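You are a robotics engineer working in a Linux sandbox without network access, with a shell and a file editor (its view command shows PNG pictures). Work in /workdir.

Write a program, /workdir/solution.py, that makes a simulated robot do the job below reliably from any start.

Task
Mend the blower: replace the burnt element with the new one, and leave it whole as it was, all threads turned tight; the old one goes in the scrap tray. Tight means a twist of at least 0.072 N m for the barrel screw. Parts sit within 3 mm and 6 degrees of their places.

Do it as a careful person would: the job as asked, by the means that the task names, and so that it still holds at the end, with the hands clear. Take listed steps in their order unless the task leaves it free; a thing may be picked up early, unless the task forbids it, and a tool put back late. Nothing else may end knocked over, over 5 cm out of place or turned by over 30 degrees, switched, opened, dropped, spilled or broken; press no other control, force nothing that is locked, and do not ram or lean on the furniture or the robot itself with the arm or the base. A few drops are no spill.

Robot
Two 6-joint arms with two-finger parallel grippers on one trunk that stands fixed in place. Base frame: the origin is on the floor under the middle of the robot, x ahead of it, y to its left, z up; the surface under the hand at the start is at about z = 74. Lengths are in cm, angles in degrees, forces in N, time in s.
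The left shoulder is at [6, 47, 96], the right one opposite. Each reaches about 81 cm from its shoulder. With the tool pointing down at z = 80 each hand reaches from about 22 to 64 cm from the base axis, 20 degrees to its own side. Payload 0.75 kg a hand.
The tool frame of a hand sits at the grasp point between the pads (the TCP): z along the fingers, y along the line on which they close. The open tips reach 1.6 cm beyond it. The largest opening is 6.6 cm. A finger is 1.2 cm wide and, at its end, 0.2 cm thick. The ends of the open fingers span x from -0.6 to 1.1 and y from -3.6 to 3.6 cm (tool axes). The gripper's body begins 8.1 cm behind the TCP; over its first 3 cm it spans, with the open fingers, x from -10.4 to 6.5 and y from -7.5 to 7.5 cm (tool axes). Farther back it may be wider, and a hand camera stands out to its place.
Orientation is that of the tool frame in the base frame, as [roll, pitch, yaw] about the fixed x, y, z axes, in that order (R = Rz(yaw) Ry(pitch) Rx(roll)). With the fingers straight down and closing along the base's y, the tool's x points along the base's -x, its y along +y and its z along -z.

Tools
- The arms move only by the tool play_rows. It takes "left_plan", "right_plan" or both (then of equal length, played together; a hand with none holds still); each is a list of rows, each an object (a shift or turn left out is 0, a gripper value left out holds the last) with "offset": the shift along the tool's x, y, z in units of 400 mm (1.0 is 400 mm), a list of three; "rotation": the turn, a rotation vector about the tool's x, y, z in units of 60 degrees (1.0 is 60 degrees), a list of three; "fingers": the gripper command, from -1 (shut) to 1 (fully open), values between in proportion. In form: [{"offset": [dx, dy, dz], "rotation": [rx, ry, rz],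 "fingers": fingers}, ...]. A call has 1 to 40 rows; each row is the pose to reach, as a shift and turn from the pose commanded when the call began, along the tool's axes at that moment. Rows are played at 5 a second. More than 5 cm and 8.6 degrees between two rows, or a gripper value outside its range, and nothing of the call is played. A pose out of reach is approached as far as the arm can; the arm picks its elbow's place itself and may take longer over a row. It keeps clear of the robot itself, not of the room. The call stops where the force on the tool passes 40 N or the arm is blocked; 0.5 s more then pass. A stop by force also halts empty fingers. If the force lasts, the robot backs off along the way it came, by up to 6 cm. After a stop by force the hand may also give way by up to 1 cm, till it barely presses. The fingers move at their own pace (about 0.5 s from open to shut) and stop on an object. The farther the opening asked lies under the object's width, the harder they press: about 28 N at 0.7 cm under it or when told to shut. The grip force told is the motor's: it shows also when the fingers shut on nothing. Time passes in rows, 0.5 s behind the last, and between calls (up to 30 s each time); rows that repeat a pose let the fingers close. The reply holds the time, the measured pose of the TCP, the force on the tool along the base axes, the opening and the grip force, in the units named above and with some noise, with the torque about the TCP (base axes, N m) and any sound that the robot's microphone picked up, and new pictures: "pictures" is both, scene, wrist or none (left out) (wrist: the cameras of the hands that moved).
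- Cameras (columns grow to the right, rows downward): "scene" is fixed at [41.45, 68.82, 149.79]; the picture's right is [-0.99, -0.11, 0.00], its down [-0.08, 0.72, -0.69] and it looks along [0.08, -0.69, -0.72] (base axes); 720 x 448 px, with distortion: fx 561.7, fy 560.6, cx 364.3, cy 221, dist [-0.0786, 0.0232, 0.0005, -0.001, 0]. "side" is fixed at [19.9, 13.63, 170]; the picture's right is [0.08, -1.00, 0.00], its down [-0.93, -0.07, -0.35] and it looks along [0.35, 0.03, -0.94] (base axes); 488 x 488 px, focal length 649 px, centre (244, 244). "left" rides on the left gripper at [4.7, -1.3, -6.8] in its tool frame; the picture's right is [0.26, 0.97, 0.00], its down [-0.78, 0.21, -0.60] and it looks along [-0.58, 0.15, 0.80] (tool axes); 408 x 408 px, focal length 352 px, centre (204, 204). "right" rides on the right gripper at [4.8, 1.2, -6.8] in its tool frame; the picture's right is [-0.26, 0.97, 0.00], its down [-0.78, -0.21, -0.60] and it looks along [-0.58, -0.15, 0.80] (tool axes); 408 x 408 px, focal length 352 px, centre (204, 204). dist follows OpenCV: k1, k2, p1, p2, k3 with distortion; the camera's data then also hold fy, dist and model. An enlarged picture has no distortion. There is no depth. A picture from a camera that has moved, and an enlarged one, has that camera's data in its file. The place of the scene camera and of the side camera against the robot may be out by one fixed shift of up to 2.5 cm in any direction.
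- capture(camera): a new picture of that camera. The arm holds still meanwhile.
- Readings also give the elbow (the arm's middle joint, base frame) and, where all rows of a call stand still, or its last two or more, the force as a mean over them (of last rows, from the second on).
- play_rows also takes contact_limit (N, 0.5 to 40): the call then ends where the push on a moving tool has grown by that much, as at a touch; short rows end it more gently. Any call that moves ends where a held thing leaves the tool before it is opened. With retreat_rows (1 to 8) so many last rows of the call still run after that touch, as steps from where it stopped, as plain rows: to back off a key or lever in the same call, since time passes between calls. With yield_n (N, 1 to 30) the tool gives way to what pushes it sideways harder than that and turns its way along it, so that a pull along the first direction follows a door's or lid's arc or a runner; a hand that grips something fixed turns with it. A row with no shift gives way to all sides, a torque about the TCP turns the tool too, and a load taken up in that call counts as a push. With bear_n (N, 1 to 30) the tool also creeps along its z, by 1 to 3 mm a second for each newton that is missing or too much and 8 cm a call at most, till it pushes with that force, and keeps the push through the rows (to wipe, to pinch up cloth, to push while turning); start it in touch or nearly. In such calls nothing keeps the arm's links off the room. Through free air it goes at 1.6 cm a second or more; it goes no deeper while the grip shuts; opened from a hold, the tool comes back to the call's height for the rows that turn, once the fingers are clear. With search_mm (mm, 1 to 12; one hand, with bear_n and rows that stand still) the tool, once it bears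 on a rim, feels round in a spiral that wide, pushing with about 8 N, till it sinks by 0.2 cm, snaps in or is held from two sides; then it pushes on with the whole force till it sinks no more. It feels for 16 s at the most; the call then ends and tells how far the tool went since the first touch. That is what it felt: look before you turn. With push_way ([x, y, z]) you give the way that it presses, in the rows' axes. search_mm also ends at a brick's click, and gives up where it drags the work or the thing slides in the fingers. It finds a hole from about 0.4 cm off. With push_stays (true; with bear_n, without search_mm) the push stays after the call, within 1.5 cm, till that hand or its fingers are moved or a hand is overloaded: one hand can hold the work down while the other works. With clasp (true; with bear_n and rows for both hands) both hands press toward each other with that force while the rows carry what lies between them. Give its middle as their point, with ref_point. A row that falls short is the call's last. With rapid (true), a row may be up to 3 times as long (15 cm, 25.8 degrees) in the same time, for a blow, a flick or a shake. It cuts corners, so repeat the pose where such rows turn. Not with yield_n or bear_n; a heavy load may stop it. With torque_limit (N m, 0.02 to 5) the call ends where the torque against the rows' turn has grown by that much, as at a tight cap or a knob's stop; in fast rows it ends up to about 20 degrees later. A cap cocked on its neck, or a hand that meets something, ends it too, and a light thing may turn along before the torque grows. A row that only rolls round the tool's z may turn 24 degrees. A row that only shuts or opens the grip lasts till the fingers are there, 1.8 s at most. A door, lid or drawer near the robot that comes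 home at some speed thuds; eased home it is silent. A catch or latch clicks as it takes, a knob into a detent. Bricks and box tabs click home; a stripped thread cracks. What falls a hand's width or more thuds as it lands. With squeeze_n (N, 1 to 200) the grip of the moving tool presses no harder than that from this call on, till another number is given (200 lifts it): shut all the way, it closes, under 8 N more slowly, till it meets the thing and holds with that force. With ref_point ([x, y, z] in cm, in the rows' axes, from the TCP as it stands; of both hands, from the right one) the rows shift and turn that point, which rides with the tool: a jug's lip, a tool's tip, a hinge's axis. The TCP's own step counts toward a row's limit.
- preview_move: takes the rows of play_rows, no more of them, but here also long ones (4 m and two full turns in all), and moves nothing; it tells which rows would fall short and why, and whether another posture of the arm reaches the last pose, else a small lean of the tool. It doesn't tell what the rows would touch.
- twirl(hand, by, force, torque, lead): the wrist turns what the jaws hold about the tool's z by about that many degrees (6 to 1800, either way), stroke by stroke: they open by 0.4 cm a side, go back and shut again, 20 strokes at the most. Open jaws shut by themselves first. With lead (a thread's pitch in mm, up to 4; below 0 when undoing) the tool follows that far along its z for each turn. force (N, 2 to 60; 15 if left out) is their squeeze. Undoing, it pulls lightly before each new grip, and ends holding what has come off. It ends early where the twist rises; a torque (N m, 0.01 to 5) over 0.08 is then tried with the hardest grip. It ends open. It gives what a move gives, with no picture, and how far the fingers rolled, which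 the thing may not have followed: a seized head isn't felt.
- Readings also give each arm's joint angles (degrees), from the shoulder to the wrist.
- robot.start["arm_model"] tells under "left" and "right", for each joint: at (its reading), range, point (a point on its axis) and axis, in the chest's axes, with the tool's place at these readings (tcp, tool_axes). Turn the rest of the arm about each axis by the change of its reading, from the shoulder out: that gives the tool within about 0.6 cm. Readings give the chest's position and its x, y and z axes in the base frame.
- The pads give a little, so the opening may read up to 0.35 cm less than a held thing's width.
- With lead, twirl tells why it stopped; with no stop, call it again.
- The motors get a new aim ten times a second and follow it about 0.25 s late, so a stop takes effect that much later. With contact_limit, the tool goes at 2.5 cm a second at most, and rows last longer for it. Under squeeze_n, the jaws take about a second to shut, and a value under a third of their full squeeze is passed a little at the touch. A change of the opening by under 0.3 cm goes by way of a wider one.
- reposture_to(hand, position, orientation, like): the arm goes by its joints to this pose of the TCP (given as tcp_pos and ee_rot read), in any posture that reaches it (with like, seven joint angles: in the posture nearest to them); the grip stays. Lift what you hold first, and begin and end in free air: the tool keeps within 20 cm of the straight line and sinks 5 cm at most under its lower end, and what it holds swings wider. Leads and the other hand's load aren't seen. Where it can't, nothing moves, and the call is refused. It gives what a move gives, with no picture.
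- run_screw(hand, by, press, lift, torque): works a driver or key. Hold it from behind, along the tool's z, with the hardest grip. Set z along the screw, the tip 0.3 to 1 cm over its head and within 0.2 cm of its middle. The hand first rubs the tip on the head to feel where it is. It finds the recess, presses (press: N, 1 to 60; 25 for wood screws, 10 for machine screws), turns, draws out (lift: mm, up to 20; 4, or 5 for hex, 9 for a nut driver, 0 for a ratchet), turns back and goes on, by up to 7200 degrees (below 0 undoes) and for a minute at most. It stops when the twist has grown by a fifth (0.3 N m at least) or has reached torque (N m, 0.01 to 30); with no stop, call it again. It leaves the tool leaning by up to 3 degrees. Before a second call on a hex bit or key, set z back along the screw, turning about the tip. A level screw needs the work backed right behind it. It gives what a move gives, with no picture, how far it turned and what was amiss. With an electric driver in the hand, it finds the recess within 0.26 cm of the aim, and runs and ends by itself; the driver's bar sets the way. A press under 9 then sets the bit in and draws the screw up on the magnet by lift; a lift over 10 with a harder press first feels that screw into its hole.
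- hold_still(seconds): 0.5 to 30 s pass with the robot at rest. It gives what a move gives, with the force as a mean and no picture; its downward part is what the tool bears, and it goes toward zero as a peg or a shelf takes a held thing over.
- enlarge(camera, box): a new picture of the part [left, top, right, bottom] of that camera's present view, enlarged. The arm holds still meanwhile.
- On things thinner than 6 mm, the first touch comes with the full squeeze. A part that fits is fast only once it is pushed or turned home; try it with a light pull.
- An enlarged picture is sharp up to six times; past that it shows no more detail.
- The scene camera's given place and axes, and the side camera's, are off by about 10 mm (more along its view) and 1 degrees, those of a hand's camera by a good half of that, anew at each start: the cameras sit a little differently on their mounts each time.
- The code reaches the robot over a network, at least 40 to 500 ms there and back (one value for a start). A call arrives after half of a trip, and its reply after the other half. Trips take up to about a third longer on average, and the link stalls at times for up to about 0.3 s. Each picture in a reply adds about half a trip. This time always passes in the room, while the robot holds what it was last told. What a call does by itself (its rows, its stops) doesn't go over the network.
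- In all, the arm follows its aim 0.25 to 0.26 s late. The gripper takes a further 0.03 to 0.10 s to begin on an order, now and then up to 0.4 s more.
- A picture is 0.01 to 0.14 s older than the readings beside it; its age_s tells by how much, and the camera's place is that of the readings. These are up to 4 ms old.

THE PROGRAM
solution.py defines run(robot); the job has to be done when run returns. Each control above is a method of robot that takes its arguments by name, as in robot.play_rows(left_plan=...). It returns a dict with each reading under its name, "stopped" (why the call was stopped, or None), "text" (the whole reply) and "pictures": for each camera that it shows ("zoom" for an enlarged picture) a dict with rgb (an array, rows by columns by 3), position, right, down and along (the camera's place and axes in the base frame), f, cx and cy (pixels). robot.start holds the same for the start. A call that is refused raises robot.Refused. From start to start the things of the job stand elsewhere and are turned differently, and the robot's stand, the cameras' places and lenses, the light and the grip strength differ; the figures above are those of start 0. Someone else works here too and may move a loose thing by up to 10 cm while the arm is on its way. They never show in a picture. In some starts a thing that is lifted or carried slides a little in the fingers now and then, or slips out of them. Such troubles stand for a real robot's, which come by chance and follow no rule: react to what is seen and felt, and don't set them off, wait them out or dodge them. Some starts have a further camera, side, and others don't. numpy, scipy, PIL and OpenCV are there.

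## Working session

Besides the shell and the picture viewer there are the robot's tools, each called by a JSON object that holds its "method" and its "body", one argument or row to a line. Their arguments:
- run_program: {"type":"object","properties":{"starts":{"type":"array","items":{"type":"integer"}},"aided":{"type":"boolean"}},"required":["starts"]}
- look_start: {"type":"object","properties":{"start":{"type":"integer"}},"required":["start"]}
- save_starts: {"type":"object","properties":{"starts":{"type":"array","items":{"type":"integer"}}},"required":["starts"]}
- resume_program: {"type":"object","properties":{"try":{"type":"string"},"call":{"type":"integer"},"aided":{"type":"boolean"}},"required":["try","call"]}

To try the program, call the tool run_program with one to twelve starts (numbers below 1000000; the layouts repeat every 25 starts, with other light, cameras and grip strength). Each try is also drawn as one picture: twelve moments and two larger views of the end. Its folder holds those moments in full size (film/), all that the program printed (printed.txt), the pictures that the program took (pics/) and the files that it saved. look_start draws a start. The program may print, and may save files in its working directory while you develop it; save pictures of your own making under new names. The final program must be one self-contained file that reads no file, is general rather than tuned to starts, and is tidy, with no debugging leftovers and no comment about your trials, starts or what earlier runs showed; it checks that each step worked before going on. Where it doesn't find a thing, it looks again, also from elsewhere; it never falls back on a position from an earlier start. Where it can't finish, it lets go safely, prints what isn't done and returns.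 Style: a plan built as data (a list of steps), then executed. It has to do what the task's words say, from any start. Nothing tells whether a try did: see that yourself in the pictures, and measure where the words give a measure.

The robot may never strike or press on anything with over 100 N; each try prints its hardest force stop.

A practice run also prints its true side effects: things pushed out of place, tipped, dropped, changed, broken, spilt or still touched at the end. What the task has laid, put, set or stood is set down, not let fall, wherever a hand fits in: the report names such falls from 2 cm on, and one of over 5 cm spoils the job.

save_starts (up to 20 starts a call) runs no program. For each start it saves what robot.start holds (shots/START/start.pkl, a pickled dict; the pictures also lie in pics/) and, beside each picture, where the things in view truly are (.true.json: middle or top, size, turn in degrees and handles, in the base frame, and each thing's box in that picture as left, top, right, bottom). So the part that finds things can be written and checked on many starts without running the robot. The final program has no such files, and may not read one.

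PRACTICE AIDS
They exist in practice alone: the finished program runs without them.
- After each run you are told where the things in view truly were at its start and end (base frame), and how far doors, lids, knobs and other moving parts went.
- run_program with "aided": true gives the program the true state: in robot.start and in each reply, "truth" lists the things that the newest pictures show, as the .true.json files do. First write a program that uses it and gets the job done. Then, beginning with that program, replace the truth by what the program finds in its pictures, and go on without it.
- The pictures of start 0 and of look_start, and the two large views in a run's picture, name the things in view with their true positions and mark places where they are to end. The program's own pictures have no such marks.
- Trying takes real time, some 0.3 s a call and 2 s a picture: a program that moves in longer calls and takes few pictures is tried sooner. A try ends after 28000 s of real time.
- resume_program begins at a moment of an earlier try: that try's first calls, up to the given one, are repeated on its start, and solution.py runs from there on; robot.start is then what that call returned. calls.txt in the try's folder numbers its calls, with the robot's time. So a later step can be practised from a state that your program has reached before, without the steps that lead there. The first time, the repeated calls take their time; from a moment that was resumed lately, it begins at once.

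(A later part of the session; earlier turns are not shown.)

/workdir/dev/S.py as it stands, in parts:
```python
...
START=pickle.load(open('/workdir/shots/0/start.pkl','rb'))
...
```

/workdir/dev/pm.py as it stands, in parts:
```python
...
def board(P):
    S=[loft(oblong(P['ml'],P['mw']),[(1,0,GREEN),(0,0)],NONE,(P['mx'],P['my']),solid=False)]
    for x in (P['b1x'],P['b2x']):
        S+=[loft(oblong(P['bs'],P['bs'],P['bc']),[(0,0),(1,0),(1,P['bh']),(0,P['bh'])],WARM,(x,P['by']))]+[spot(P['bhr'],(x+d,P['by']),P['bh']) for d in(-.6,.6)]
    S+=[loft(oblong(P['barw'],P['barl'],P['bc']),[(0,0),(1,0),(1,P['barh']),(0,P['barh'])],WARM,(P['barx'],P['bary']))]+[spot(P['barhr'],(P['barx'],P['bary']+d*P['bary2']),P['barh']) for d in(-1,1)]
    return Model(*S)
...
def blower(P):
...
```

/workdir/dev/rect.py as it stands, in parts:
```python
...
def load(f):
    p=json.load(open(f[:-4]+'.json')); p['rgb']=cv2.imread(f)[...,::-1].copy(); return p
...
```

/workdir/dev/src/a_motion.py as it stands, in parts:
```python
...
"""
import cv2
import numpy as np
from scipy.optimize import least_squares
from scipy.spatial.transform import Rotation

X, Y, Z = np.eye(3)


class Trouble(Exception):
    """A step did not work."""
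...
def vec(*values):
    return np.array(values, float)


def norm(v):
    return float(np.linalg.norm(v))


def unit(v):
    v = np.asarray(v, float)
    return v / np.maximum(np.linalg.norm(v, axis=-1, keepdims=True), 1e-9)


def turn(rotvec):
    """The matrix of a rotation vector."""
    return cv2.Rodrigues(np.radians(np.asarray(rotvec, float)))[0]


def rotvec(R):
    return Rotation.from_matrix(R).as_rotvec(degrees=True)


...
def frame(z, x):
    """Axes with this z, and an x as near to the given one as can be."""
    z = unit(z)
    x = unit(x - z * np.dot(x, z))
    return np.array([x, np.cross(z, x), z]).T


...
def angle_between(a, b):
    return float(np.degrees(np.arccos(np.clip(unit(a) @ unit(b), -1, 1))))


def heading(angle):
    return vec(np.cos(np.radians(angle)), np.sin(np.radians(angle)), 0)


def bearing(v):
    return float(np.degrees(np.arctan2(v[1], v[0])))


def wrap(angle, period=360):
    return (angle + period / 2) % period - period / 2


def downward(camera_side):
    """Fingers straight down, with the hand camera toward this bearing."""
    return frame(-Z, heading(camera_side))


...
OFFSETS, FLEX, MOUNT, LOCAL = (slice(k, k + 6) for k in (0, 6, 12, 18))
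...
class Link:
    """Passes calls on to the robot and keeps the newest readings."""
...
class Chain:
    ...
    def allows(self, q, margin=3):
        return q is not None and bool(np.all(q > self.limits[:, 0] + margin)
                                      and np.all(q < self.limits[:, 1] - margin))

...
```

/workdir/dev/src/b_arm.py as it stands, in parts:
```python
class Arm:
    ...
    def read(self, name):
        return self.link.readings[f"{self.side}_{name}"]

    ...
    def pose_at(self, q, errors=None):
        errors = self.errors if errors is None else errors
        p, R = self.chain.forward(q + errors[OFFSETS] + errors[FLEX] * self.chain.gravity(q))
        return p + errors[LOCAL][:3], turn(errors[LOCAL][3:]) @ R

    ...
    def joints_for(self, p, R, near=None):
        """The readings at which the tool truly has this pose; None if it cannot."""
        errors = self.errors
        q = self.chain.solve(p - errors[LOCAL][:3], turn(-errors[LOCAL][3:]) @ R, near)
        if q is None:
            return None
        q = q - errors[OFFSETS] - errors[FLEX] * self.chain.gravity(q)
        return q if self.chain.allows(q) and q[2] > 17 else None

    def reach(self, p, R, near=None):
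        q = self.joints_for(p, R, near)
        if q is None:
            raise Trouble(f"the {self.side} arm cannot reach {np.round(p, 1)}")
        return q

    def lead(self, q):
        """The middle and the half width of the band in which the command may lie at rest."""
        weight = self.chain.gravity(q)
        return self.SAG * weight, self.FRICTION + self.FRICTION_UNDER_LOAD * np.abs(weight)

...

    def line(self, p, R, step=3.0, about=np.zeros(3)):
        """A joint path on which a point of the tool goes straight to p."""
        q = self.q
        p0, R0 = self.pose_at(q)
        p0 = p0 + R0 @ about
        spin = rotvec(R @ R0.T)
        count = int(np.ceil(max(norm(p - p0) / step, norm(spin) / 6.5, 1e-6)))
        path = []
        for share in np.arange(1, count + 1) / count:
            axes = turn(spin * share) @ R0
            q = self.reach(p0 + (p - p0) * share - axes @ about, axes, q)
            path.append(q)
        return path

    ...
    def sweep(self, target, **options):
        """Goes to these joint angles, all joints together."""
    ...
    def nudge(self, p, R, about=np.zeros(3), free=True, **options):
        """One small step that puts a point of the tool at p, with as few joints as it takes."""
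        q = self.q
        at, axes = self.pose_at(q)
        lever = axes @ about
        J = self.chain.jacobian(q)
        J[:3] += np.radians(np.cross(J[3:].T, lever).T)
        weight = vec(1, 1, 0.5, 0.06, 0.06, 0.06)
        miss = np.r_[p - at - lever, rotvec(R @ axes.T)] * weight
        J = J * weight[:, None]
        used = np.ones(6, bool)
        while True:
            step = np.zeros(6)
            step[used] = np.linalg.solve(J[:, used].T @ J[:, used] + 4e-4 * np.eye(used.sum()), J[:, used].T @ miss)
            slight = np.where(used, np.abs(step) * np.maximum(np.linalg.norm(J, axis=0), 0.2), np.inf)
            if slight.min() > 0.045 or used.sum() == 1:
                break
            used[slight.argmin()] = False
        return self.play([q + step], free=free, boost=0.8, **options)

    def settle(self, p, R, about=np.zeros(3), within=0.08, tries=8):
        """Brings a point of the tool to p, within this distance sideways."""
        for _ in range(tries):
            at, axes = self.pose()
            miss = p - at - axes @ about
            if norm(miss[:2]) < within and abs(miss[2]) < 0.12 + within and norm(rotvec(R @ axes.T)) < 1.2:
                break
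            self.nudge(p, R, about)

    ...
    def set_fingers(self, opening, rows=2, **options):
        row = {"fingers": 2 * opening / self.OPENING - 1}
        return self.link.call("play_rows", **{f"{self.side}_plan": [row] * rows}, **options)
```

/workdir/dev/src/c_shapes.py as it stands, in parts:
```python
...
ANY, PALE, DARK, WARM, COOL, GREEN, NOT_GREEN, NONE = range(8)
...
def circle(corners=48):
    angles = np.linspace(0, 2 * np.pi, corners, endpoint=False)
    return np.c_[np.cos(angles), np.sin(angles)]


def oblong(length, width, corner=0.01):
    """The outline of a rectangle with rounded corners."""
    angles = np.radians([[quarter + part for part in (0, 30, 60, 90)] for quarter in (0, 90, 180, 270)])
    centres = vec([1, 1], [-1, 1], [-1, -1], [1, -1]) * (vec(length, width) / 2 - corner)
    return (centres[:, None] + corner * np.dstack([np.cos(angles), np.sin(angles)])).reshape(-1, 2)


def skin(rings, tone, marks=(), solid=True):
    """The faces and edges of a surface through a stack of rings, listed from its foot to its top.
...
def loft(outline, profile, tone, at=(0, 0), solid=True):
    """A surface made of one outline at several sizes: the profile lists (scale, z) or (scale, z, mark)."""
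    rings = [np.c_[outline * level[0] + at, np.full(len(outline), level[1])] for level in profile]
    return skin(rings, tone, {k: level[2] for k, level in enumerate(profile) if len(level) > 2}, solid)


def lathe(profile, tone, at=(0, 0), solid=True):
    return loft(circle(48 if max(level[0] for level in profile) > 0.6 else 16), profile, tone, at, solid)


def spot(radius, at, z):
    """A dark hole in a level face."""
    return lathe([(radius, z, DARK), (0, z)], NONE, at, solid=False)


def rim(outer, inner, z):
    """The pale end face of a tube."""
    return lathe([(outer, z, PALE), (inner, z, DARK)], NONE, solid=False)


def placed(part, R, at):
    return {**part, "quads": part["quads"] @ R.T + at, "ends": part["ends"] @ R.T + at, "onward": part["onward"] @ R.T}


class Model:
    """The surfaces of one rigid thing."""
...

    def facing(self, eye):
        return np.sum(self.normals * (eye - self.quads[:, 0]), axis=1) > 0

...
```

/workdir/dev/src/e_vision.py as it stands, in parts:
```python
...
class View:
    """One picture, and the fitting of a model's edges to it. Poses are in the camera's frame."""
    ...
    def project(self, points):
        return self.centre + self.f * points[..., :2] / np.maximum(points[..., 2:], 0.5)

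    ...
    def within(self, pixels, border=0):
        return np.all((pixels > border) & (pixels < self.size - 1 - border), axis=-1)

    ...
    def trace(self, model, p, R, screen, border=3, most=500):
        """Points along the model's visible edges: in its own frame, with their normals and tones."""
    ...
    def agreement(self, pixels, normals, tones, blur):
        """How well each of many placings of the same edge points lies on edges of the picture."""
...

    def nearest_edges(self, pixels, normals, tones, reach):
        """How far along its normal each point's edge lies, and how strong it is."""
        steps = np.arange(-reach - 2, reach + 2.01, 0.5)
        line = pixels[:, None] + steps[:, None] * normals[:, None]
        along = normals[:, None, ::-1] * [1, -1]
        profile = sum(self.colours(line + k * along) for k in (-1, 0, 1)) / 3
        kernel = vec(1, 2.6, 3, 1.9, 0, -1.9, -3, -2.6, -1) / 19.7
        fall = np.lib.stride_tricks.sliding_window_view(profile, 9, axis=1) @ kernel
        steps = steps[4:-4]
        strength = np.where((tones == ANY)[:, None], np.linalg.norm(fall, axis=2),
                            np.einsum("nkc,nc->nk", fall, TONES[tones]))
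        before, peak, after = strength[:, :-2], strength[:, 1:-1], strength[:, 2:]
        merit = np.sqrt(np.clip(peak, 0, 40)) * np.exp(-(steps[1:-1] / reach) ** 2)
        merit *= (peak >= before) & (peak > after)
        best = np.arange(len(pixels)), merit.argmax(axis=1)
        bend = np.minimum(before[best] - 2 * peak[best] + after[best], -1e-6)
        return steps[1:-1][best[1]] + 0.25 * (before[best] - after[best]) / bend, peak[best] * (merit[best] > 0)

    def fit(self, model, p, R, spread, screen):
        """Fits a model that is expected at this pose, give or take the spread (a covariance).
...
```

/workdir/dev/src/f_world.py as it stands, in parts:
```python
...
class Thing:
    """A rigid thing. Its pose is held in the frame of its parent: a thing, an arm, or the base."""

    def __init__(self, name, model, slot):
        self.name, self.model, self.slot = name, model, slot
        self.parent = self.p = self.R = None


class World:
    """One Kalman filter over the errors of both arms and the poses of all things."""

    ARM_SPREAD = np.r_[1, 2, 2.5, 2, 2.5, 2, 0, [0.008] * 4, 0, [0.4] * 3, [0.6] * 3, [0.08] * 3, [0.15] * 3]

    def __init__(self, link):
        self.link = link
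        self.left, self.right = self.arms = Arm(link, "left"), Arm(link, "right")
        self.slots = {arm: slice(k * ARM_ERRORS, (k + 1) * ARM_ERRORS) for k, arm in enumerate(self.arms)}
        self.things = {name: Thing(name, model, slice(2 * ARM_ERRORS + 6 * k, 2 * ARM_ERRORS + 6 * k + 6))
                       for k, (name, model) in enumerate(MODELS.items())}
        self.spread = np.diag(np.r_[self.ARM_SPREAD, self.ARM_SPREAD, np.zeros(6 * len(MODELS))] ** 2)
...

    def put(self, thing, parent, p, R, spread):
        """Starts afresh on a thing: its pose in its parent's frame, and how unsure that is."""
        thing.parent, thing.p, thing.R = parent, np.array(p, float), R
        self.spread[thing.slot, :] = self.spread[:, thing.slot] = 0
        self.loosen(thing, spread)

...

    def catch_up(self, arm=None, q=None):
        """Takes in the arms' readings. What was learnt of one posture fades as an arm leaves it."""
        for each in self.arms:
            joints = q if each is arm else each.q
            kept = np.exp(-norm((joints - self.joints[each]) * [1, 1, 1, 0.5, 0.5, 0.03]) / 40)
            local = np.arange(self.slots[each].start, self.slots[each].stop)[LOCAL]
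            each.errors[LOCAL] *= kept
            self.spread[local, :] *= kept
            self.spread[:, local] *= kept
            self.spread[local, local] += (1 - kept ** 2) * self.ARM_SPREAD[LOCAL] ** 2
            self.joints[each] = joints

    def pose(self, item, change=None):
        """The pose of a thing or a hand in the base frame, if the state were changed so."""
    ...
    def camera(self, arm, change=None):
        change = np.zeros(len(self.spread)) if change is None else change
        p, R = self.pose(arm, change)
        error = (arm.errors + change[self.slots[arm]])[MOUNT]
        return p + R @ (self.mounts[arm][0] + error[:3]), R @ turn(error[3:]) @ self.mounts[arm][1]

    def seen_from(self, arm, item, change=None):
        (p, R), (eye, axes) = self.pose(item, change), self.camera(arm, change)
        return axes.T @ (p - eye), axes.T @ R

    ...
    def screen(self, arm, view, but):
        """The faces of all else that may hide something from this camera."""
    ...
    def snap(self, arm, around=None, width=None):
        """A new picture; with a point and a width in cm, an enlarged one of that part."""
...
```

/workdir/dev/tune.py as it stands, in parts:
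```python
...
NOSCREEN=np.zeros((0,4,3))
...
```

```bash
cd /workdir; cat > dev/src/d_models.py <<'EOF'


# ---------------------------------------------------------------- the kit

# The kit's own frame has x along the blower's handle. Each part of the stack has its origin at
# the middle of its foot, the blower at the middle of the plate on which the stack stands.
PLATE_HEIGHT = 9.5
SCREW_HOLES = vec(0, 3.1, 0), vec(0, -3.1, 0)
BAR_TOP = vec(-11.55, 17.05, 0.6)
MAT_CORNERS = vec(-18.5, -42), vec(15.5, 42)
DRIVER_TIP = vec(0, 0, 11.4)
TRAY_FLOOR = 0.4


def board_model():
    parts = [loft(oblong(33.9, 83.8), [(1, 0, GREEN), (0, 0)], NONE, (-1.5, 0), solid=False),
             loft(oblong(1.77, 6.8, 0.4), [(0, 0), (1, 0), (1, 0.6), (0, 0.6)], WARM, BAR_TOP[:2])]
    parts += [spot(0.225, BAR_TOP[:2] + (0, y), 0.6) for y in (-2.2, 2.2)]
    for x in (6.53, -1.5):
        parts.append(loft(oblong(3.2, 3.2, 0.4), [(0, 0), (1, 0), (1, 0.97), (0, 0.97)], WARM, (x, -16.05)))
        parts += [spot(0.18, (x + hole, -16.05), 0.97) for hole in (-0.6, 0.6)]
    return Model(*parts)


def blower_model():
    handle = loft(oblong(4.07, 3.39, 1.07), [(1, 4.2), (1, 12.88), (0.87, 13.64), (0.62, 13.97), (0, 13.97)], WARM)
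    parts = [loft(oblong(12.95, 13.95, 0.34), [(0, -9.5), (1, -9.5), (1, -8.48), (0, -8.48)], NOT_GREEN),
             lathe([(4.5, -8.48), (4.5, -6.85), (3.84, -6.85)], NONE),
             lathe([(3.84, -6.85, WARM), (4.1, -5.52), (4.1, -1.19, COOL)], WARM),
             lathe([(4.1, -1.19), (4.1, 0), (0, 0)], ANY),
             placed(handle, turn([0, 90, 0]), vec(0, 0, -4.15)),
             loft(oblong(1.98, 1.05, 0.15), [(0, -1.94), (1, -1.94), (1, -1.54), (0, -1.54)], NOT_GREEN, (6.33, 0))]
    for side in (-1, 1):
        parts += [spot(0.255, (0, 3.1 * side), 0), spot(0.17, (0.6 * side, 0), 0)]
        parts += [lathe([(0, 0), (0.245, 0), (0.245, 0.18), (0.12, 0.33), (0, 0.33)], DARK, (1.4 * side, y))
                  for y in (-2.6, 2.6)]
    return Model(*parts)


def element_model(tone):
    pins = [lathe([(0, -0.9), (0.12, -0.9), (0.12, 0)], WARM if tone == PALE else NONE, (x, 0)) for x in (-0.6, 0.6)]
    return Model(lathe([(0, 0), (1.14, 0), (1.14, 0.8), (1.08, 0.9), (1.08, 4.45), (1.14, 4.55), (1.14, 5.02),
                        (0.96, 5.2), (0, 5.2)], tone), *pins)


def sleeve_model():
    """The sleeve with the diffuser that sits on it."""
    return Model(lathe([(0, 0), (1.38, 0), (1.38, 5.77, COOL)], WARM),
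                 lathe([(1.4, 5.77), (1.4, 6.64), (1.27, 6.8), (0, 6.8)], ANY), spot(0.14, (0, 0), 6.8))


def barrel_model():
    ear = vec([1.09, 3.16], [0.61, 3.635], [-0.61, 3.635], [-1.09, 3.16])
    return Model(lathe([(1.65, 0.35), (1.65, 7.42), (1.57, 7.5)], NONE), rim(1.57, 1.44, 7.5),
                 lathe([(1.44, 7.5), (1.44, 0)], NONE),
                 lathe([(1.44, 0), (1.96, 0), (1.96, 0.35, PALE), (1.65, 0.35)], PALE),
                 loft(np.vstack([ear, -ear]), [(1, 0), (1, 0.39, PALE), (0.45, 0.39)], PALE),
                 *[lathe([(0.45, 0.39), (0.45, 0.8), (0, 0.8)], NONE, hole[:2]) for hole in SCREW_HOLES])


def guard_model():
    return Model(lathe([(3.9, 0), (4.1, 0), (4.1, 1.17), (2.23, 2.7), (2.25, 5.42), (1.87, 5.8)], DARK),
                 lathe([(1.87, 5.8), (1.745, 5.8, DARK)], NONE), lathe([(1.745, 5.8), (1.745, 2.7)], NONE))


def nozzle_model():
    return Model(lathe([(0, 0), (1.42, 0), (1.42, 0.6), (1.64, 0.6), (1.64, 2.0), (0.71, 3.41), (0.785, 4.39),
                        (0, 4.39)], WARM), rim(0.785, 0.615, 4.4))


def driver_model():
    """Its origin is at the waist, its z points to the tip, and it lies with its x up."""
    outline = np.sign(circle(32)) * np.abs(circle(32)) ** 0.72 * (0.93, 1)
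    return Model(loft(outline, [(0, -9), (0.7, -9), (1.1, -8.75), (1.4, -8.2), (1.5, -7.4, COOL)], WARM),
                 loft(outline, [(1.5, -7.4), (1.62, -6), (1.65, -4.4), (1.55, -3), (1.3, -1.5), (1.15, -0.6, WARM)], DARK),
                 loft(outline, [(1.15, -0.6), (1.1, 0.6), (1.25, 1.4), (1.2, 2.1), (1.0, 2.5), (0.7, 2.7), (0, 2.7)], WARM),
                 lathe([(0.275, 2.7), (0.275, 10.3), (0.2, 10.9), (0.03, 11.4)], ANY))


def tray_model():
    outer, inner = oblong(12, 9, 0.72), oblong(11.5, 8.5, 0.5)
    rings = [np.c_[outline, np.full(len(outline), z)] for outline, z in (
        (0 * outer, 0), (0.94 * outer, 0), (outer, 2.8), (inner, 2.8), (0.94 * inner, TRAY_FLOOR), (0 * inner, TRAY_FLOOR))]
    return Model(skin(rings[:4], NOT_GREEN), skin(rings[3:], NONE))


@functools.lru_cache(maxsize=16)
def hand_model(gap):
    """The two fingers, the gripper's body and the camera, in the tool's frame."""
    knuckle = vec([2.6, 0.6, -8.1], [2.6, 4.4, -8.1], [-3.75, 4.4, -8.1], [-3.75, 0.6, -8.1])
    middle = vec([1.397, 0.394, -2], [1.397, 1.78, -2], [-1.589, 1.78, -2], [-1.589, 0.354, -2])
    tip = vec([0.686, 0, 1.6], [0.686, 0.163, 1.6], [-0.309, 0.163, 1.6], [-0.309, 0, 1.6])
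    parts = [loft(oblong(16.9, 15), [(0, -14), (1, -14), (1, -8.1), (0, -8.1)], NONE, (-1.95, 0)),
             loft(oblong(5, 8), [(0, -12), (1, -12), (1, -5), (0, -5)], NONE, (5.8, 0)),
             lathe([(0, -23), (4, -23), (4, -14)], NONE)]
    for side in (1, -1):
        rings = ((np.array([knuckle, middle, tip, [tip.mean(axis=0)] * 4]) + Y * gap / 2) * (1, side, 1))[:, ::side]
        parts += [skin(rings[:2], NONE), skin(rings[1:], DARK)]
    return Model(*parts)


MODELS = {"board": board_model(), "blower": blower_model(), "burnt element": element_model(DARK),
          "new element": element_model(PALE), "sleeve": sleeve_model(), "barrel": barrel_model(),
          "guard": guard_model(), "nozzle": nozzle_model(), "driver": driver_model(), "tray": tray_model()}
EOF
python3 - <<'EOF'
s=open('dev/src/a_motion.py').read()
s=s.replace('import cv2\nimport numpy as np\nfrom scipy.optimize import least_squares\n','import functools\n\nimport cv2\nimport numpy as np\nfrom scipy.spatial import cKDTree\n')
open('dev/src/a_motion.py','w').write(s)

s=open('dev/src/c_shapes.py').read()
s=s.replace('''    def facing(self, eye):''','''    @functools.cached_property
    def cloud(self):
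        """Points all over the surface; closer together near the origin."""
        quads = self.quads[self.solid]
        points = []
        for a, b, c, d in quads:
            spacing = np.clip(0.1 * min(map(norm, (a, b, c, d))), 0.3, 1)
            u = np.linspace(0, 1, int(max(norm(b - a), norm(c - d)) / spacing) + 2)[:, None, None]
            v = np.linspace(0, 1, int(max(norm(d - a), norm(c - b)) / spacing) + 2)[:, None]
            points.append(((a + u * (b - a)) * (1 - v) + (d + u * (c - d)) * v).reshape(-1, 3))
        points = np.vstack(points)
        return points[np.unique(np.round(points / 0.3), axis=0, return_index=True)[1]]

    def facing(self, eye):''')
open('dev/src/c_shapes.py','w').write(s)

s=open('dev/src/e_vision.py').read()
s=s.replace('''    def nearest_edges(''','''    def scan(self, model, places, R, screen):
        """How well the model agrees with the picture at each of these places, turned as given."""
        seen = self.within(self.project(places), 8) & (places[:, 2] > 3)
        scores = np.zeros(len(places))
        if not seen.any():
            return scores
        cells = (self.project(places) // 110) @ (1, 100)
        for cell in np.unique(cells[seen]):
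            group = seen & (cells == cell)
            local, normals, tones = self.trace(model, places[group].mean(axis=0), R, screen[:0], -500, 110)
            if len(local) >= 15:
                pixels = self.project((places[group, None] + local @ R.T).astype(np.float32))
                scores[group] = self.agreement(pixels, normals, tones, 3)
        return scores

    def nearest_edges(''')
open('dev/src/e_vision.py','w').write(s)
EOF
cat > dev/t_find.py <<'EOF'
exec(open('/workdir/dev/pm.py').read())
D=pickle.load(open('runs/006_start0/views.pkl','rb')); P0,Z0=pickle.load(open('dev/outer2.pkl','rb'))
for m in MODELS: t=time.time(); print(m,len(MODELS[m].quads),len(MODELS[m].cloud),round(time.time()-t,2))
t=time.time();print(len(hand_model(6.6).cloud),time.time()-t)
g=np.arange(-20,20,.6); G=np.array([(x,y,0) for x in g for y in g])
for k in (10,14,20,24,30):
    v=View(D[k][1]); p,R=Z0[k]
    for name,c,rest,step in (('new element',vec(0,-15,-8.4),lambda a:frame(heading(a),Z),15),('driver',vec(0,-15,-8),lambda a:frame(heading(a),Z),10),('tray',vec(0,-15,-9.5),lambda a:turn(Z*a),10),('blower',O,lambda a:turn(Z*a),10)):
        t=time.time(); yaws=np.arange(0,360,step)
        S=np.array([v.scan(MODELS[name],p+(G+c)@R.T,R@rest(a),NOSCREEN) for a in yaws])
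        i,j=np.unravel_index(S.argmax(),S.shape); far=np.linalg.norm(G-G[j],axis=1)>6.5
        print(k,name,(G[j]+c)[:2],yaws[i],'%.2f next %.2f  %.1fs'%(S.max(),S[:,far].max(),time.time()-t))
EOF
python3 dev/t_find.py
```

```text
board 256 376 0.01
blower 768 3978 0.06
burnt element 448 516 0.02
new element 448 516 0.02
sleeve 256 954 0.01
barrel 416 1766 0.03
guard 336 1748 0.02
nozzle 384 554 0.02
driver 528 1282 0.04
tray 80 2790 0.01
5075 0.022471189498901367
10 new element [ 12.4 -21.2] 195 0.75 next 0.64  1.7s
10 driver [-11.6 -26. ] 90 0.49 next 0.42  3.9s
10 tray [  5.8 -30.2] 270 0.82 next 0.31  3.2s
10 blower [ 0.4 -0.2] 0 0.43 next 0.20  2.5s
14 new element [ 12.4 -21.2] 195 0.77 next 0.59  1.3s
14 driver [-11.6 -26. ] 90 0.42 next 0.38  3.0s
14 tray [  5.8 -30.2] 270 0.80 next 0.31  3.3s
14 blower [ 0.4 -0.2] 0 0.39 next 0.21  3.3s
20 new element [ 12.4 -21.2] 195 0.72 next 0.56  1.7s
20 driver [-11.6 -26. ] 90 0.47 next 0.43  3.8s
20 tray [  5.8 -30.2] 270 0.79 next 0.33  3.7s
20 blower [-0.2 -0.2] 0 0.47 next 0.20  2.6s
24 new element [ 13.  -21.2] 195 0.77 next 0.57  1.3s
24 driver [-11.6 -26. ] 90 0.51 next 0.46  3.7s
24 tray [  5.8 -30.2] 90 0.81 next 0.33  3.4s
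24 blower [ 0.4 -0.2] 0 0.51 next 0.23  3.3s
30 new element [ 12.4 -20.6] 195 0.54 next 0.45  1.0s
30 driver [13.   0.4] 280 0.42 next 0.40  2.2s
30 tray [-0.8 -2. ] 0 0.30 next 0.25  2.1s
30 blower [-0.2 -0.2] 0 0.41 next 0.19  3.7s
```

```bash
cd /workdir; python3 - <<'EOF'
s=open('dev/src/b_arm.py').read()
s=s.replace('''    def lead(self, q):''','''    def lean(self, p, R, about):
        """The least turn about p that brings a pose within reach; this point of the tool is at p."""
        lever, back = R @ (self.chain.wrist - about), self.chain.shoulder - p
        most = sum(self.chain.lengths) * np.cos(np.radians(19 + self.errors[OFFSETS][2]) / 2) - 0.12
        cosine = (back @ back + lever @ lever - most ** 2) / (2 * norm(back) * norm(lever))
        spare = np.degrees(np.arccos(np.clip(cosine, -1, 1))) - angle_between(lever, back)
        return unit(np.cross(lever, back)) * max(-spare, 0)

    def leaned(self, p, R, about):
        return turn(self.lean(p, R, about)) @ R

    def lead(self, q):''')
s=s.replace("self.chain.allows(q) and q[2] > 17","self.chain.allows(q) and q[2] > 14")
s=s.replace('''            axes = turn(spin * share) @ R0
            q = self.reach(p0 + (p - p0) * share - axes @ about, axes, q)
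''','''            at = p0 + (p - p0) * share
            axes = self.leaned(at, turn(spin * share) @ R0, about)
            q = self.reach(at - axes @ about, axes, q)
''')
s=s.replace('''        at, axes = self.pose_at(q)
        lever = axes @ about
''','''        at, axes = self.pose_at(q)
        R, lever = self.leaned(p, R, about), axes @ about
''')
s=s.replace('''        for _ in range(tries):
            at, axes = self.pose()
''','''        R = self.leaned(p, R, about)
        for _ in range(tries):
            at, axes = self.pose()
''')
s=s.replace("about=np.zeros(3)","about=ORIGIN")
open('dev/src/b_arm.py','w').write(s)
s=open('dev/src/a_motion.py').read()
s=s.replace("X, Y, Z = np.eye(3)\n","UPRIGHT = X, Y, Z = np.eye(3)\nORIGIN = np.zeros(3)\n")
open('dev/src/a_motion.py','w').write(s)

s=open('dev/src/f_world.py').read()
s=s.replace("[0.4] * 3, [0.6] * 3, [0.08]","0.35, 0.35, 0.8, [0.45] * 3, [0.08]")
s=s.replace('''        return p + R @ (self.mounts[arm][0] + error[:3]), R @ turn(error[3:]) @ self.mounts[arm][1]''','''        at, axes = self.mounts[arm]
        return p + R @ (at + axes @ error[:3]), R @ axes @ turn(error[3:])''')
a=s.index("    def put("); b=s.index("    def catch_up")
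s=s[:a]+'''    def put(self, thing, parent, p, R, spread, pivot=ORIGIN):
        """Starts afresh on a thing: its pose in its parent's frame, and how unsure that is."""
        thing.parent, thing.p, thing.R = parent, np.array(p, float), R
        self.spread[thing.slot, :] = self.spread[:, thing.slot] = 0
        self.loosen(thing, spread, pivot)

    def loosen(self, thing, spread, pivot=ORIGIN):
        """Allows that a thing has shifted, and turned about a point of its own (in its parent's axes)."""
        effect = np.diag(np.asarray(spread, float))
        effect[:3, 3:] = np.radians(np.cross(thing.R @ pivot, effect[3:, 3:])).T
        self.spread[thing.slot, thing.slot] += effect @ effect.T

    def relative(self, item, base):
        """The present pose of a thing or a hand in the frame of another."""
        self.catch_up()
        (p, R), (at, axes) = self.pose(item), self.pose(base)
        return axes.T @ (p - at), axes.T @ R

    def place_of(self, item, point=ORIGIN):
        p, R = self.relative(item, None)
        return p + R @ point

'''+s[b:]
s+='''
    def find(self, arm, view, thing, rest, centre, radius, yaws):
        """Searches a picture for a thing that rests on the mat, around a place in its parent's frame.

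        rest(yaw) gives its height and its axes. Returns whether it was found.
        """
        base, base_axes = self.seen_from(arm, thing.parent)
        steps = np.arange(-radius, radius, 0.014 * norm(base + base_axes @ centre))
        grid = np.array([(x, y, 0) for x in steps for y in steps if np.hypot(x, y) < radius]) + centre * (1, 1, 0)
        screen = self.screen(arm, view, thing)
        scores = np.array([view.scan(thing.model, base + (grid + rest(yaw)[0] * Z) @ base_axes.T,
                                     base_axes @ rest(yaw)[1]) for yaw in yaws])
        spread = vec(0.5, 0.5, 0.15, 0.5, 0.5, 6)
        to_camera = np.kron(np.eye(2), base_axes) * spread
        best = 0.6, None, None
        for _ in range(5):
            turned, place = np.unravel_index(scores.argmax(), scores.shape)
            height, R = rest(yaws[turned])
            p = grid[place] + height * Z
            step, _, found, count = view.fit(thing.model, base + base_axes @ p, base_axes @ R,
                                             to_camera @ to_camera.T, screen)
            whole = len(view.trace(thing.model, base + base_axes @ p, base_axes @ R, screen[:0], -500)[0])
            if count > 0.6 * whole and found > best[0]:
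                best = found, p + base_axes.T @ step[:3] * (1, 1, 0), turn(base_axes.T @ step[3:] * Z) @ R
            scores[np.ix_(np.abs(wrap(yaws - yaws[turned])) < 50, np.linalg.norm(grid - grid[place], axis=1) < 2.5)] = 0
        if best[1] is not None:
            self.put(thing, thing.parent, best[1], best[2], spread)
        return best[1] is not None
'''
s=s.replace('''    """A rigid thing. Its pose is held in the frame of its parent: a thing, an arm, or the base."""''','''    """A rigid thing. Its pose is held in the frame of its parent: a thing, an arm, or the base (None)."""''')
open('dev/src/f_world.py','w').write(s)
s=open('dev/src/e_vision.py').read()
s=s.replace("def scan(self, model, places, R, screen):","def scan(self, model, places, R):").replace("R, screen[:0], -500, 110)","R, np.zeros((0, 4, 3)), -500, 110)")
open('dev/src/e_vision.py','w').write(s)
EOF
cat > dev/src/g_room.py <<'EOF'


# ---------------------------------------------------------------- keeping clear

class Room:
    """The free space round one hand and what it holds, as it is now."""

    def __init__(self, world, arm, gap=None, but=()):
        world.catch_up()
        self.arm = arm
        self.own, others = [hand_model(arm.gap if gap is None else gap).cloud], [np.full((1, 3), 999.0)]
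        for thing in world.things.values():
            if thing.p is None or thing in but:
                continue
            p, R = (thing.p, thing.R) if thing.parent is arm else world.pose(thing)
            (self.own if thing.parent is arm else others).append(thing.model.cloud @ R.T + p)
        for hand in world.arms:
            if hand is not arm and hand not in but:
                p, R = world.pose(hand)
                others.append(hand_model(hand.gap).cloud @ R.T + p)
        self.floor = TABLE_HEIGHT
        if world["board"].p is not None:
            p, R = world.pose(world["board"])
            self.floor = p[2]
            others.append(BEYOND_MAT @ R.T + p)
        self.own, self.others = np.vstack(self.own), cKDTree(np.vstack(others))

    def clearance(self, p, R, most=3.0):
        """The least distance to another thing, with the tool at this pose."""
        return min(self.others.query(self.own @ R.T + p, distance_upper_bound=most)[0].min(), most)

    def height(self, p, R):
        return (self.own @ R[2]).min() + p[2] - self.floor

    def is_free(self, stops, margin):
        """Whether the way through these joint angles is free; its ends may be as tight as they are."""
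        ends = [self.arm.pose_at(q) for q in (stops[0], stops[-1])]
        room = [min(self.clearance(*end), self.height(*end)) for end in ends]
        for a, b in zip(stops, stops[1:]):
            count = int(np.abs((b - a) * (1, 1, 1, 0.4, 0.5, 0.25)).max() / 2) + 2
            for share in np.linspace(0, 1, count):
                p, R = self.arm.pose_at(a + (b - a) * share)
                needed = min([margin] + [0.85 * free + 0.15 * norm(p - end[0]) for free, end in zip(room, ends)])
                if min(self.clearance(p, R, margin), self.height(p, R)) < needed:
                    return False
        return True

    def aloft(self, q, lift, back):
        """Joint angles for the same axes, higher up and nearer to the shoulder."""
        p, R = self.arm.pose_at(q)
        inward = unit((self.arm.chain.shoulder - p) * (1, 1, 0))
        for extra in range(0, 30, 2):
            raised = self.arm.joints_for(p + lift * Z + (back + extra) * inward, R, q)
            if raised is not None:
                return raised
        return q

    def route(self, goal):
        """Joint angles through which the hand gets to the goal without touching anything."""
        start = self.arm.q
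        for margin in (2.5, 1.2):
            for rise, fall, back in ((0, 0, 0), (5, 0, 0), (0, 5, 0), (5, 5, 0), (12, 0, 0), (0, 12, 0), (12, 12, 0),
                                     (3, 3, 10), (22, 5, 0), (5, 22, 0), (12, 12, 12), (22, 22, 0), (22, 22, 12)):
                stops = [start] + [self.aloft(q, lift, back) for q, lift in ((start, rise), (goal, fall)) if lift]
                if self.is_free(stops + [goal], margin):
                    return stops[1:] + [goal]
        raise Trouble(f"there is no free way for the {self.arm.side} hand")
EOF
python3 - <<'EOF'
s=open('/workdir/dev/src/d_models.py').read()
s=s.replace("TRAY_FLOOR = 0.4\n","TRAY_FLOOR = 0.4\nTABLE_HEIGHT = 74.9\nBEYOND_MAT = np.array([(21 + 0.6 * z, y, z) for y in range(-44, 45, 2) for z in range(0, 22, 2)], float)\n")
open('/workdir/dev/src/d_models.py','w').write(s)
EOF
cat > dev/src/h_look.py <<'EOF'


# ---------------------------------------------------------------- looking

def standing(yaw):
    return 0.0, turn(Z * yaw)


def lying(height):
    return lambda yaw: (height, frame(heading(yaw), Z))


# How each thing rests on the mat, and the turns in which to search for it.
RESTING = {"driver": (lying(1.5), np.arange(0, 360, 9)), "tray": (standing, np.arange(0, 180, 10)),
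           "new element": (lying(1.14), np.arange(0, 360, 15)), "burnt element": (lying(1.14), np.arange(0, 360, 15)),
           "barrel": (standing, np.arange(0, 180, 15)), "sleeve": (standing, np.zeros(1)),
           "guard": (standing, np.zeros(1)), "nozzle": (standing, np.zeros(1))}
# The stack from the inside out, with the height of each part's foot over the plate.
SEATS = {"burnt element": 0, "new element": 0, "sleeve": 0, "barrel": 0, "guard": 0, "nozzle": 6.9}
ON_MAT = vec(0.3, 0.3, 0.02, 0.1, 0.1, 3)
WELL_SEEN = 0.55


class Eyes:
    """Moves the hands through free air and finds things with their cameras."""

    def __init__(self, robot):
        self.link = Link(robot)
        self.world = World(self.link)
        self.left, self.right = self.world.arms
        self.board, self.blower = self.world["board"], self.world["blower"]

    def travel(self, arm, p, R, about=ORIGIN):
        """Takes a point of the tool to p, round whatever is in the way."""
        R = arm.leaned(p, R, about)
        for stop in Room(self.world, arm).route(arm.reach(p - R @ about, R)):
            arm.sweep(stop)

    def stand_by(self, arm):
        spot = arm.chain.shoulder + vec(24, -0.4 * arm.chain.shoulder[1], 10)
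        if norm(arm.pose()[0] - spot) > 6:
            self.travel(arm, spot, downward(bearing(arm.chain.shoulder - spot)))

    def face(self, arm, target, distance, side=0, tilt=0):
        """Aims a hand's camera at a point: from the shoulder's side, or from so many degrees round it."""
        at, axes = self.world.mounts[arm]
        R = downward(bearing(arm.chain.shoulder - target) + side) @ turn(Y * tilt)
        self.travel(arm, target, R, at + distance * axes @ unit(vec(0, -0.2, 1)))

    def see(self, arm, *items, around=None, width=None):
        """Takes a picture and learns from it; returns how much of the last item was found."""
        self.view = self.world.snap(arm, around, width)
        return [self.world.observe(arm, self.view, item) or 0 for item in items if self.is_known(item)][-1]

    @staticmethod
    def is_known(item):
        return isinstance(item, Arm) or item.p is not None

    def learn_mount(self, arm):
        """The fingers, at several openings, tell how the camera sits on the hand."""
        for side in (0, 50, -50):
            self.face(arm, vec(44, 0.3 * arm.chain.shoulder[1], TABLE_HEIGHT), 44, side)
            found = []
            for opening in (3.2, 1.4, arm.OPENING):
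                arm.set_fingers(opening)
                found.append(self.see(arm, arm))
            if min(found) > WELL_SEEN:
                return
        raise Trouble(f"the {arm.side} camera does not show its fingers clearly")

    def find_kit(self):
        world, arm = self.world, self.left
        for x, y, side in ((45, 16, 0), (45, 16, -50), (45, 34, 0), (45, -2, 0), (30, 16, 0), (58, 16, 0)):
            target = vec(x, y, TABLE_HEIGHT + 4)
            self.face(arm, target, 44, side)
            view = world.snap(arm)
            if world.find(arm, view, self.blower, lambda yaw: (TABLE_HEIGHT + PLATE_HEIGHT, turn(Z * yaw)),
                          target, 20, np.arange(0, 360, 9), depth=1.2):
                world.put(self.board, None, self.blower.p - PLATE_HEIGHT * Z, self.blower.R, (2, 2, 0.7, 0.1, 0.1, 3))
                world.put(self.blower, self.board, PLATE_HEIGHT * Z, UPRIGHT, (0.4, 0.4, 0.02, 0.03, 0.03, 3))
                for name, height in SEATS.items():
                    if name != "new element":
                        world.put(world[name], self.blower, height * Z, UPRIGHT, (0.04, 0.04, 0.03, 0.3, 0.3, 1))
                if all((world.observe(arm, view, thing) or 0) > 0.5 for thing in (self.blower, self.board)):
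                    return
                for thing in world.things.values():
                    thing.parent = thing.p = None
        raise Trouble("the blower is not to be seen")

    def seek(self, arm, thing, near=None):
        """Searches the mat for a thing, from one lookout after another."""
        world = self.world
        rest, yaws = RESTING[thing.name]
        lookouts = [(0, -20, 0), (0, 14, 0), (2, -14, 60), (2, -26, -60), (0, 30, 0), (0, 8, 70), (0, 8, -70)]
        if near is not None:
            lookouts = [(*near[:2], 0), (*near[:2], 70), (*near[:2], -70)] + lookouts
        thing.parent, thing.p = self.board, None
        for x, y, side in lookouts:
            centre = vec(x, y, 1)
            self.face(arm, world.place_of(self.board, centre), 40, side, 12)
            self.see(arm, self.blower, self.board)
            if world.find(arm, self.view, thing, rest, centre, 19, yaws):
                world.observe(arm, self.view, thing)
                return
        raise Trouble(f"the {thing.name} is not to be seen")

    def survey(self):
        """Finds the kit, and learns from several views of it where the arms truly are."""
        world = self.world
        for arm in (self.right, self.left):
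            self.learn_mount(arm)
            if arm is self.right:
                self.stand_by(arm)
        self.find_kit()
        for arm, views in ((self.left, ((0, -8, 34, 60, 0), (0, 10, 34, -80, 25), (0, 0, 30, 110, 15), (-4, 4, 28, 0, 20))),
                           (self.right, ((0, -12, 40, 0, 0), (-6, -22, 30, 70, 20), (-2, -18, 30, -70, 5)))):
            for x, y, distance, side, tilt in views:
                self.face(arm, world.place_of(self.board, vec(x, y, 4)), distance, side, tilt)
                self.see(arm, self.blower, self.board, world["guard"], world["nozzle"])
            self.stand_by(arm)
        for name in ("tray", "driver"):
            self.seek(self.right, world[name])
        self.stand_by(self.right)
        self.seek(self.left, world["new element"])
EOF
python3 - <<'EOF'
s=open('/workdir/dev/src/f_world.py').read()
s=s.replace("def find(self, arm, view, thing, rest, centre, radius, yaws):","def find(self, arm, view, thing, rest, centre, radius, yaws, depth=0.15):")
s=s.replace("spread = vec(0.5, 0.5, 0.15, 0.5, 0.5, 6)","spread = vec(0.5 + depth / 2, 0.5 + depth / 2, depth, 3 * depth, 3 * depth, 6)")
open('/workdir/dev/src/f_world.py','w').write(s)
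EOF
cat > dev/dbg.py <<'EOF'
# development hooks: logging of observations, truth comparison, state pickles
import json,os
LOG=[]; CALLS=[0]; VERB=[1]; TRUTH={}
_call=Link.call
def call(self,name,**kw):
    r=_call(self,name,**kw); CALLS[0]+=1
    for t in r.get('truth',[]):
        if 'centre' in t: TRUTH[t['name']]=dict(t,call=CALLS[0])
    if r.get('stopped') and VERB[0]: print('      ! call',CALLS[0],r['stopped'][:90])
    h=[l for l in r.get('text','').split('\n') if 'heard' in l]
    if h and VERB[0]: print('      ~ call',CALLS[0],h)
    return r
Link.call=call
_obs=World.observe
def observe(self,arm,view,item,*a,**k):
    p0,R0=self.seen_from(arm,item); scr=self.screen(arm,view,item)
    f=_obs(self,arm,view,item,*a,**k); p,R=self.seen_from(arm,item)
    name=item.side+' hand' if isinstance(item,Arm) else item.name
    if not LOG or LOG[-1]['view'] is not view: LOG.append(dict(view=view,call=CALLS[0],arm=arm.side,gap=arm.gap,items=[]))
    LOG[-1]['items'].append((name,p0,R0,p,R,f))
    LOG[-1]['all']={t.name:self.seen_from(arm,t) for t in self.things.values() if t.p is not None}
    LOG[-1]['hands']=[(h.gap,*self.seen_from(arm,h)) for h in self.arms]
    if VERB[0]>1 and f is not None: print('      obs',CALLS[0],arm.side[0],name,'%.2f'%f,'d',R.T@(p-p0),R.T@rotvec(R@R0.T))
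    return f
World.observe=observe
def savelog(name='log.pkl'):
    out=[dict(e,view=dict(rgb=e['view'].rgb.astype(np.uint8),f=e['view'].f,cx=e['view'].centre[0]+.5,cy=e['view'].centre[1]+.5)) for e in LOG]
    pickle.dump(out,open(name,'wb'))
def dump(job,name):
    w=job.world; ref=lambda x:None if x is None else ('arm',x.side) if isinstance(x,Arm) else ('thing',x.name)
    S=dict(calls=CALLS[0],spread=w.spread,arms={a.side:(a.errors,a.play_state,w.joints[a],w.mounts[a]) for a in w.arms},
       things={t.name:(ref(t.parent),t.p,t.R) for t in w.things.values()},model=job.link.robot.start['arm_model'],
       notes={k:v for k,v in vars(job).items() if isinstance(v,(dict,list,float,int,np.ndarray))})
    pickle.dump(S,open(name,'wb'))
def restore(cls,robot,name):
    S=pickle.load(open(name,'rb')); robot.start['arm_model']=S['model']; robot.start['pictures']=START['pictures']
    job=cls(robot); w=job.world; CALLS[0]=S['calls']; w.spread=S['spread']
    for a in w.arms: a.errors,a.play_state,w.joints[a],w.mounts[a]=S['arms'][a.side]
    for n,(par,p,R) in S['things'].items():
        t=w[n]; t.p,t.R=p,R; t.parent=None if par is None else w[par[1]] if par[0]=='thing' else getattr(w,par[1])
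    vars(job).update(S['notes']); return job
TN={'new element':('new element',vec(0,0,2.15)),'burnt element':('burnt element',vec(0,0,2.15)),'tray':('scrap tray',vec(0,0,1.4)),'driver':('cross screwdriver',vec(0,0,1.2)),
    'nozzle':('nozzle',vec(0,0,2.2)),'guard':('heat guard',vec(0,0,2.9)),'barrel':('steel barrel',vec(0,0,3.75)),'sleeve':('sleeve',vec(0,0,2.9)),'blower':('hand blower',vec(3.75,0,-4.55))}
def compare(job,*names):
    w=job.world; out=[]
    for n in names:
        T=[t for k,t in TRUTH.items() if TN[n][0] in k and ('hand blower'!=TN[n][0] or 'board' not in k)]
        if w[n].p is None or not T: out.append(n+' ?'); continue
        t=T[0]; p,R=w.relative(w[n],None)
        out.append('%s err%s tilt %.1f/%s yaw %.0f/%s%s'%(n,p+R@TN[n][1]-t['centre'],angle_between(R[:,2],Z),t['tilt'],bearing(R[:,0]) if R[2,2]>.7 else bearing(R[:,2]),t['yaw'],'' if t['call']==CALLS[0] else ' (old %d)'%(CALLS[0]-t['call'])))
    print('   =',CALLS[0],'; '.join(out))
EOF
cat > solution.py <<'EOF'
exec(open('/workdir/dev/S.py').read()); exec(open('/workdir/dev/dbg.py').read())
def run(robot):
    VERB[0]=2; t=time.time()
    job=Eyes(robot)
    try:
        job.survey()
        for a in job.world.arms: print(a.errors[:6],a.errors[6:12]*100,a.errors[12:18],a.errors[18:])
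        compare(job,'blower','nozzle','tray','driver','new element'); print(job.board.p,rotvec(job.board.R),job.blower.p)
        dump(job,'s0.pkl')
    finally:
        savelog(); print(CALLS,time.time()-t,job.link.readings['time'])
EOF
```

```text
(no output)
```

{"method": "run_program", "body": {
  "starts": [0],
  "aided": true
}}

```text
start 0: the program crashed; ended at 66 s after 40 calls; force stops 0; side effects: none; picture: runs/050_start0/film.png
truly, at the start (base frame, cm): steel barrel middle [45.5, 24.0, 88.1], turned -90.0 degrees; heat guard middle [45.5, 24.0, 87.3], turned -90.0 degrees; new element middle [54.9, 2.4, 76.1], turned -71.0 degrees; nozzle middle [45.5, 24.0, 93.5], turned -90.0 degrees; scrap tray top [51.0, -6.0, 75.3], turned -90.0 degrees; cross screwdriver middle [34.0, 0.0, 76.4], turned 90.0 degrees; hand blower middle [49.2, 24.0, 79.8], turned -90.0 degrees; blower kit board middle [44.0, 24.0, 74.9], turned -90.0 degrees; scrap tray middle [51.0, -6.0, 76.3], turned -90.0 degrees
truly, at the end (base frame, cm): steel barrel middle [45.5, 24.0, 88.1], turned -90.0 degrees; heat guard middle [45.5, 24.0, 87.3], turned -90.0 degrees; new element middle [54.9, 2.4, 76.1], turned -71.0 degrees; nozzle middle [45.5, 24.0, 93.5], turned -90.0 degrees; scrap tray top [51.0, -6.0, 75.3], turned -90.0 degrees; cross screwdriver middle [34.0, 0.0, 76.4], turned 90.0 degrees; hand blower middle [49.2, 24.0, 79.8], turned -90.0 degrees; scrap tray middle [51.0, -6.0, 76.3], turned -90.0 degrees; blower kit board middle [44.0, 24.0, 74.9], turned -90.0 degrees
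    obs 26 l blower 0.97 d [ 0.11 -0.13 -0.05] [-0.06 -0.13 -0.15]
      obs 26 l board 0.94 d [ 0.01  0.02 -0.01] [ 0.04  0.06 -0.08]
      obs 26 l guard 0.84 d [ 0.02 -0.03  0.03] [0.07 0.09 0.04]
      obs 26 l nozzle 0.64 d [ 0.   -0.02  0.02] [-0.08  0.04 -0.01]
      obs 29 r blower 0.80 d [-1.84  1.32  0.51] [ 1.17 -0.4   1.42]
      obs 29 r board 0.94 d [0.03 0.   0.01] [ 0.1  -0.22 -0.24]
      obs 29 r guard 0.88 d [ 0.   -0.01  0.02] [ 0.    0.04 -0.02]
      obs 29 r nozzle 0.55 d [-0.01 -0.    0.03] [-0.02  0.02 -0.03]
      obs 31 r blower 0.92 d [-0.35 -0.14 -0.32] [-0.2   0.44  0.19]
      obs 31 r board 0.94 d [-0.03 -0.11  0.12] [-0.15  0.11 -0.31]
      obs 31 r guard 1.00 d [-0.01 -0.   -0.01] [ 0.01 -0.05  0.  ]
      obs 35 r blower 0.97 d [ 0.27 -0.12  0.01] [-0.05 -0.24 -0.25]
      obs 35 r board 1.00 d [-0.   -0.01  0.01] [ 0.03  0.21 -0.08]
      obs 38 r blower 0.81 d [-0.09  0.09 -0.03] [ 0.01 -0.    0.17]
      obs 38 r board 0.87 d [-0.04 -0.05  0.07] [-0.06  0.1  -0.05]
      obs 38 r tray 0.97 d [-0.    0.    0.18] [-0.24 -0.07 -0.02]
      obs 40 r blower 0.73 d [0.05 0.01 0.01] [ 0.   -0.02 -0.03]
      obs 40 r board 0.87 d [-0.01 -0.01  0.03] [-0.01  0.03 -0.01]
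[40] 56.287113666534424 66.3
Traceback (most recent call last):
  File "solution.py", line 6, in run
    job.survey()
    ~~~~~~~~~~^^
  File "/workdir/dev/src/h_look.py", line 122, in survey
    self.seek(self.right, world[name])
    ~~~~~~~~~^^^^^^^^^^^^^^^^^^^^^^^^^
  File "/workdir/dev/src/h_look.py", line 100, in seek
    self.face(arm, world.place_of(self.board, centre), 40, side, 12)
    ~~~~~~~~~^^^^^^^^^^^^^^^^^^^^^^^^^^^^^^^^^^^^^^^^^^^^^^^^^^^^^^^
  File "/workdir/dev/src/h_look.py", line 48, in face
    self.travel(arm, target, R, at + distance * axes @ unit(vec(0, -0.2, 1)))
    ~~~~~~~~~~~^^^^^^^^^^^^^^^^^^^^^^^^^^^^^^^^^^^^^^^^^^^^^^^^^^^^^^^^^^^^^^
  File "/workdir/dev/src/h_look.py", line 36, in travel
    for stop in Room(self.world, arm).route(arm.reach(p - R @ about, R)):
                ~~~~~~~~~~~~~~~~~~~~~~~~~~~^^^^^^^^^^^^^^^^^^^^^^^^^^^^^
  File "/workdir/dev/src/g_room.py", line 67, in route
    raise Trouble(f"there is no free way for the {self.arm.side} hand")
<run_path>.Trouble: there is no free way for the right hand
```

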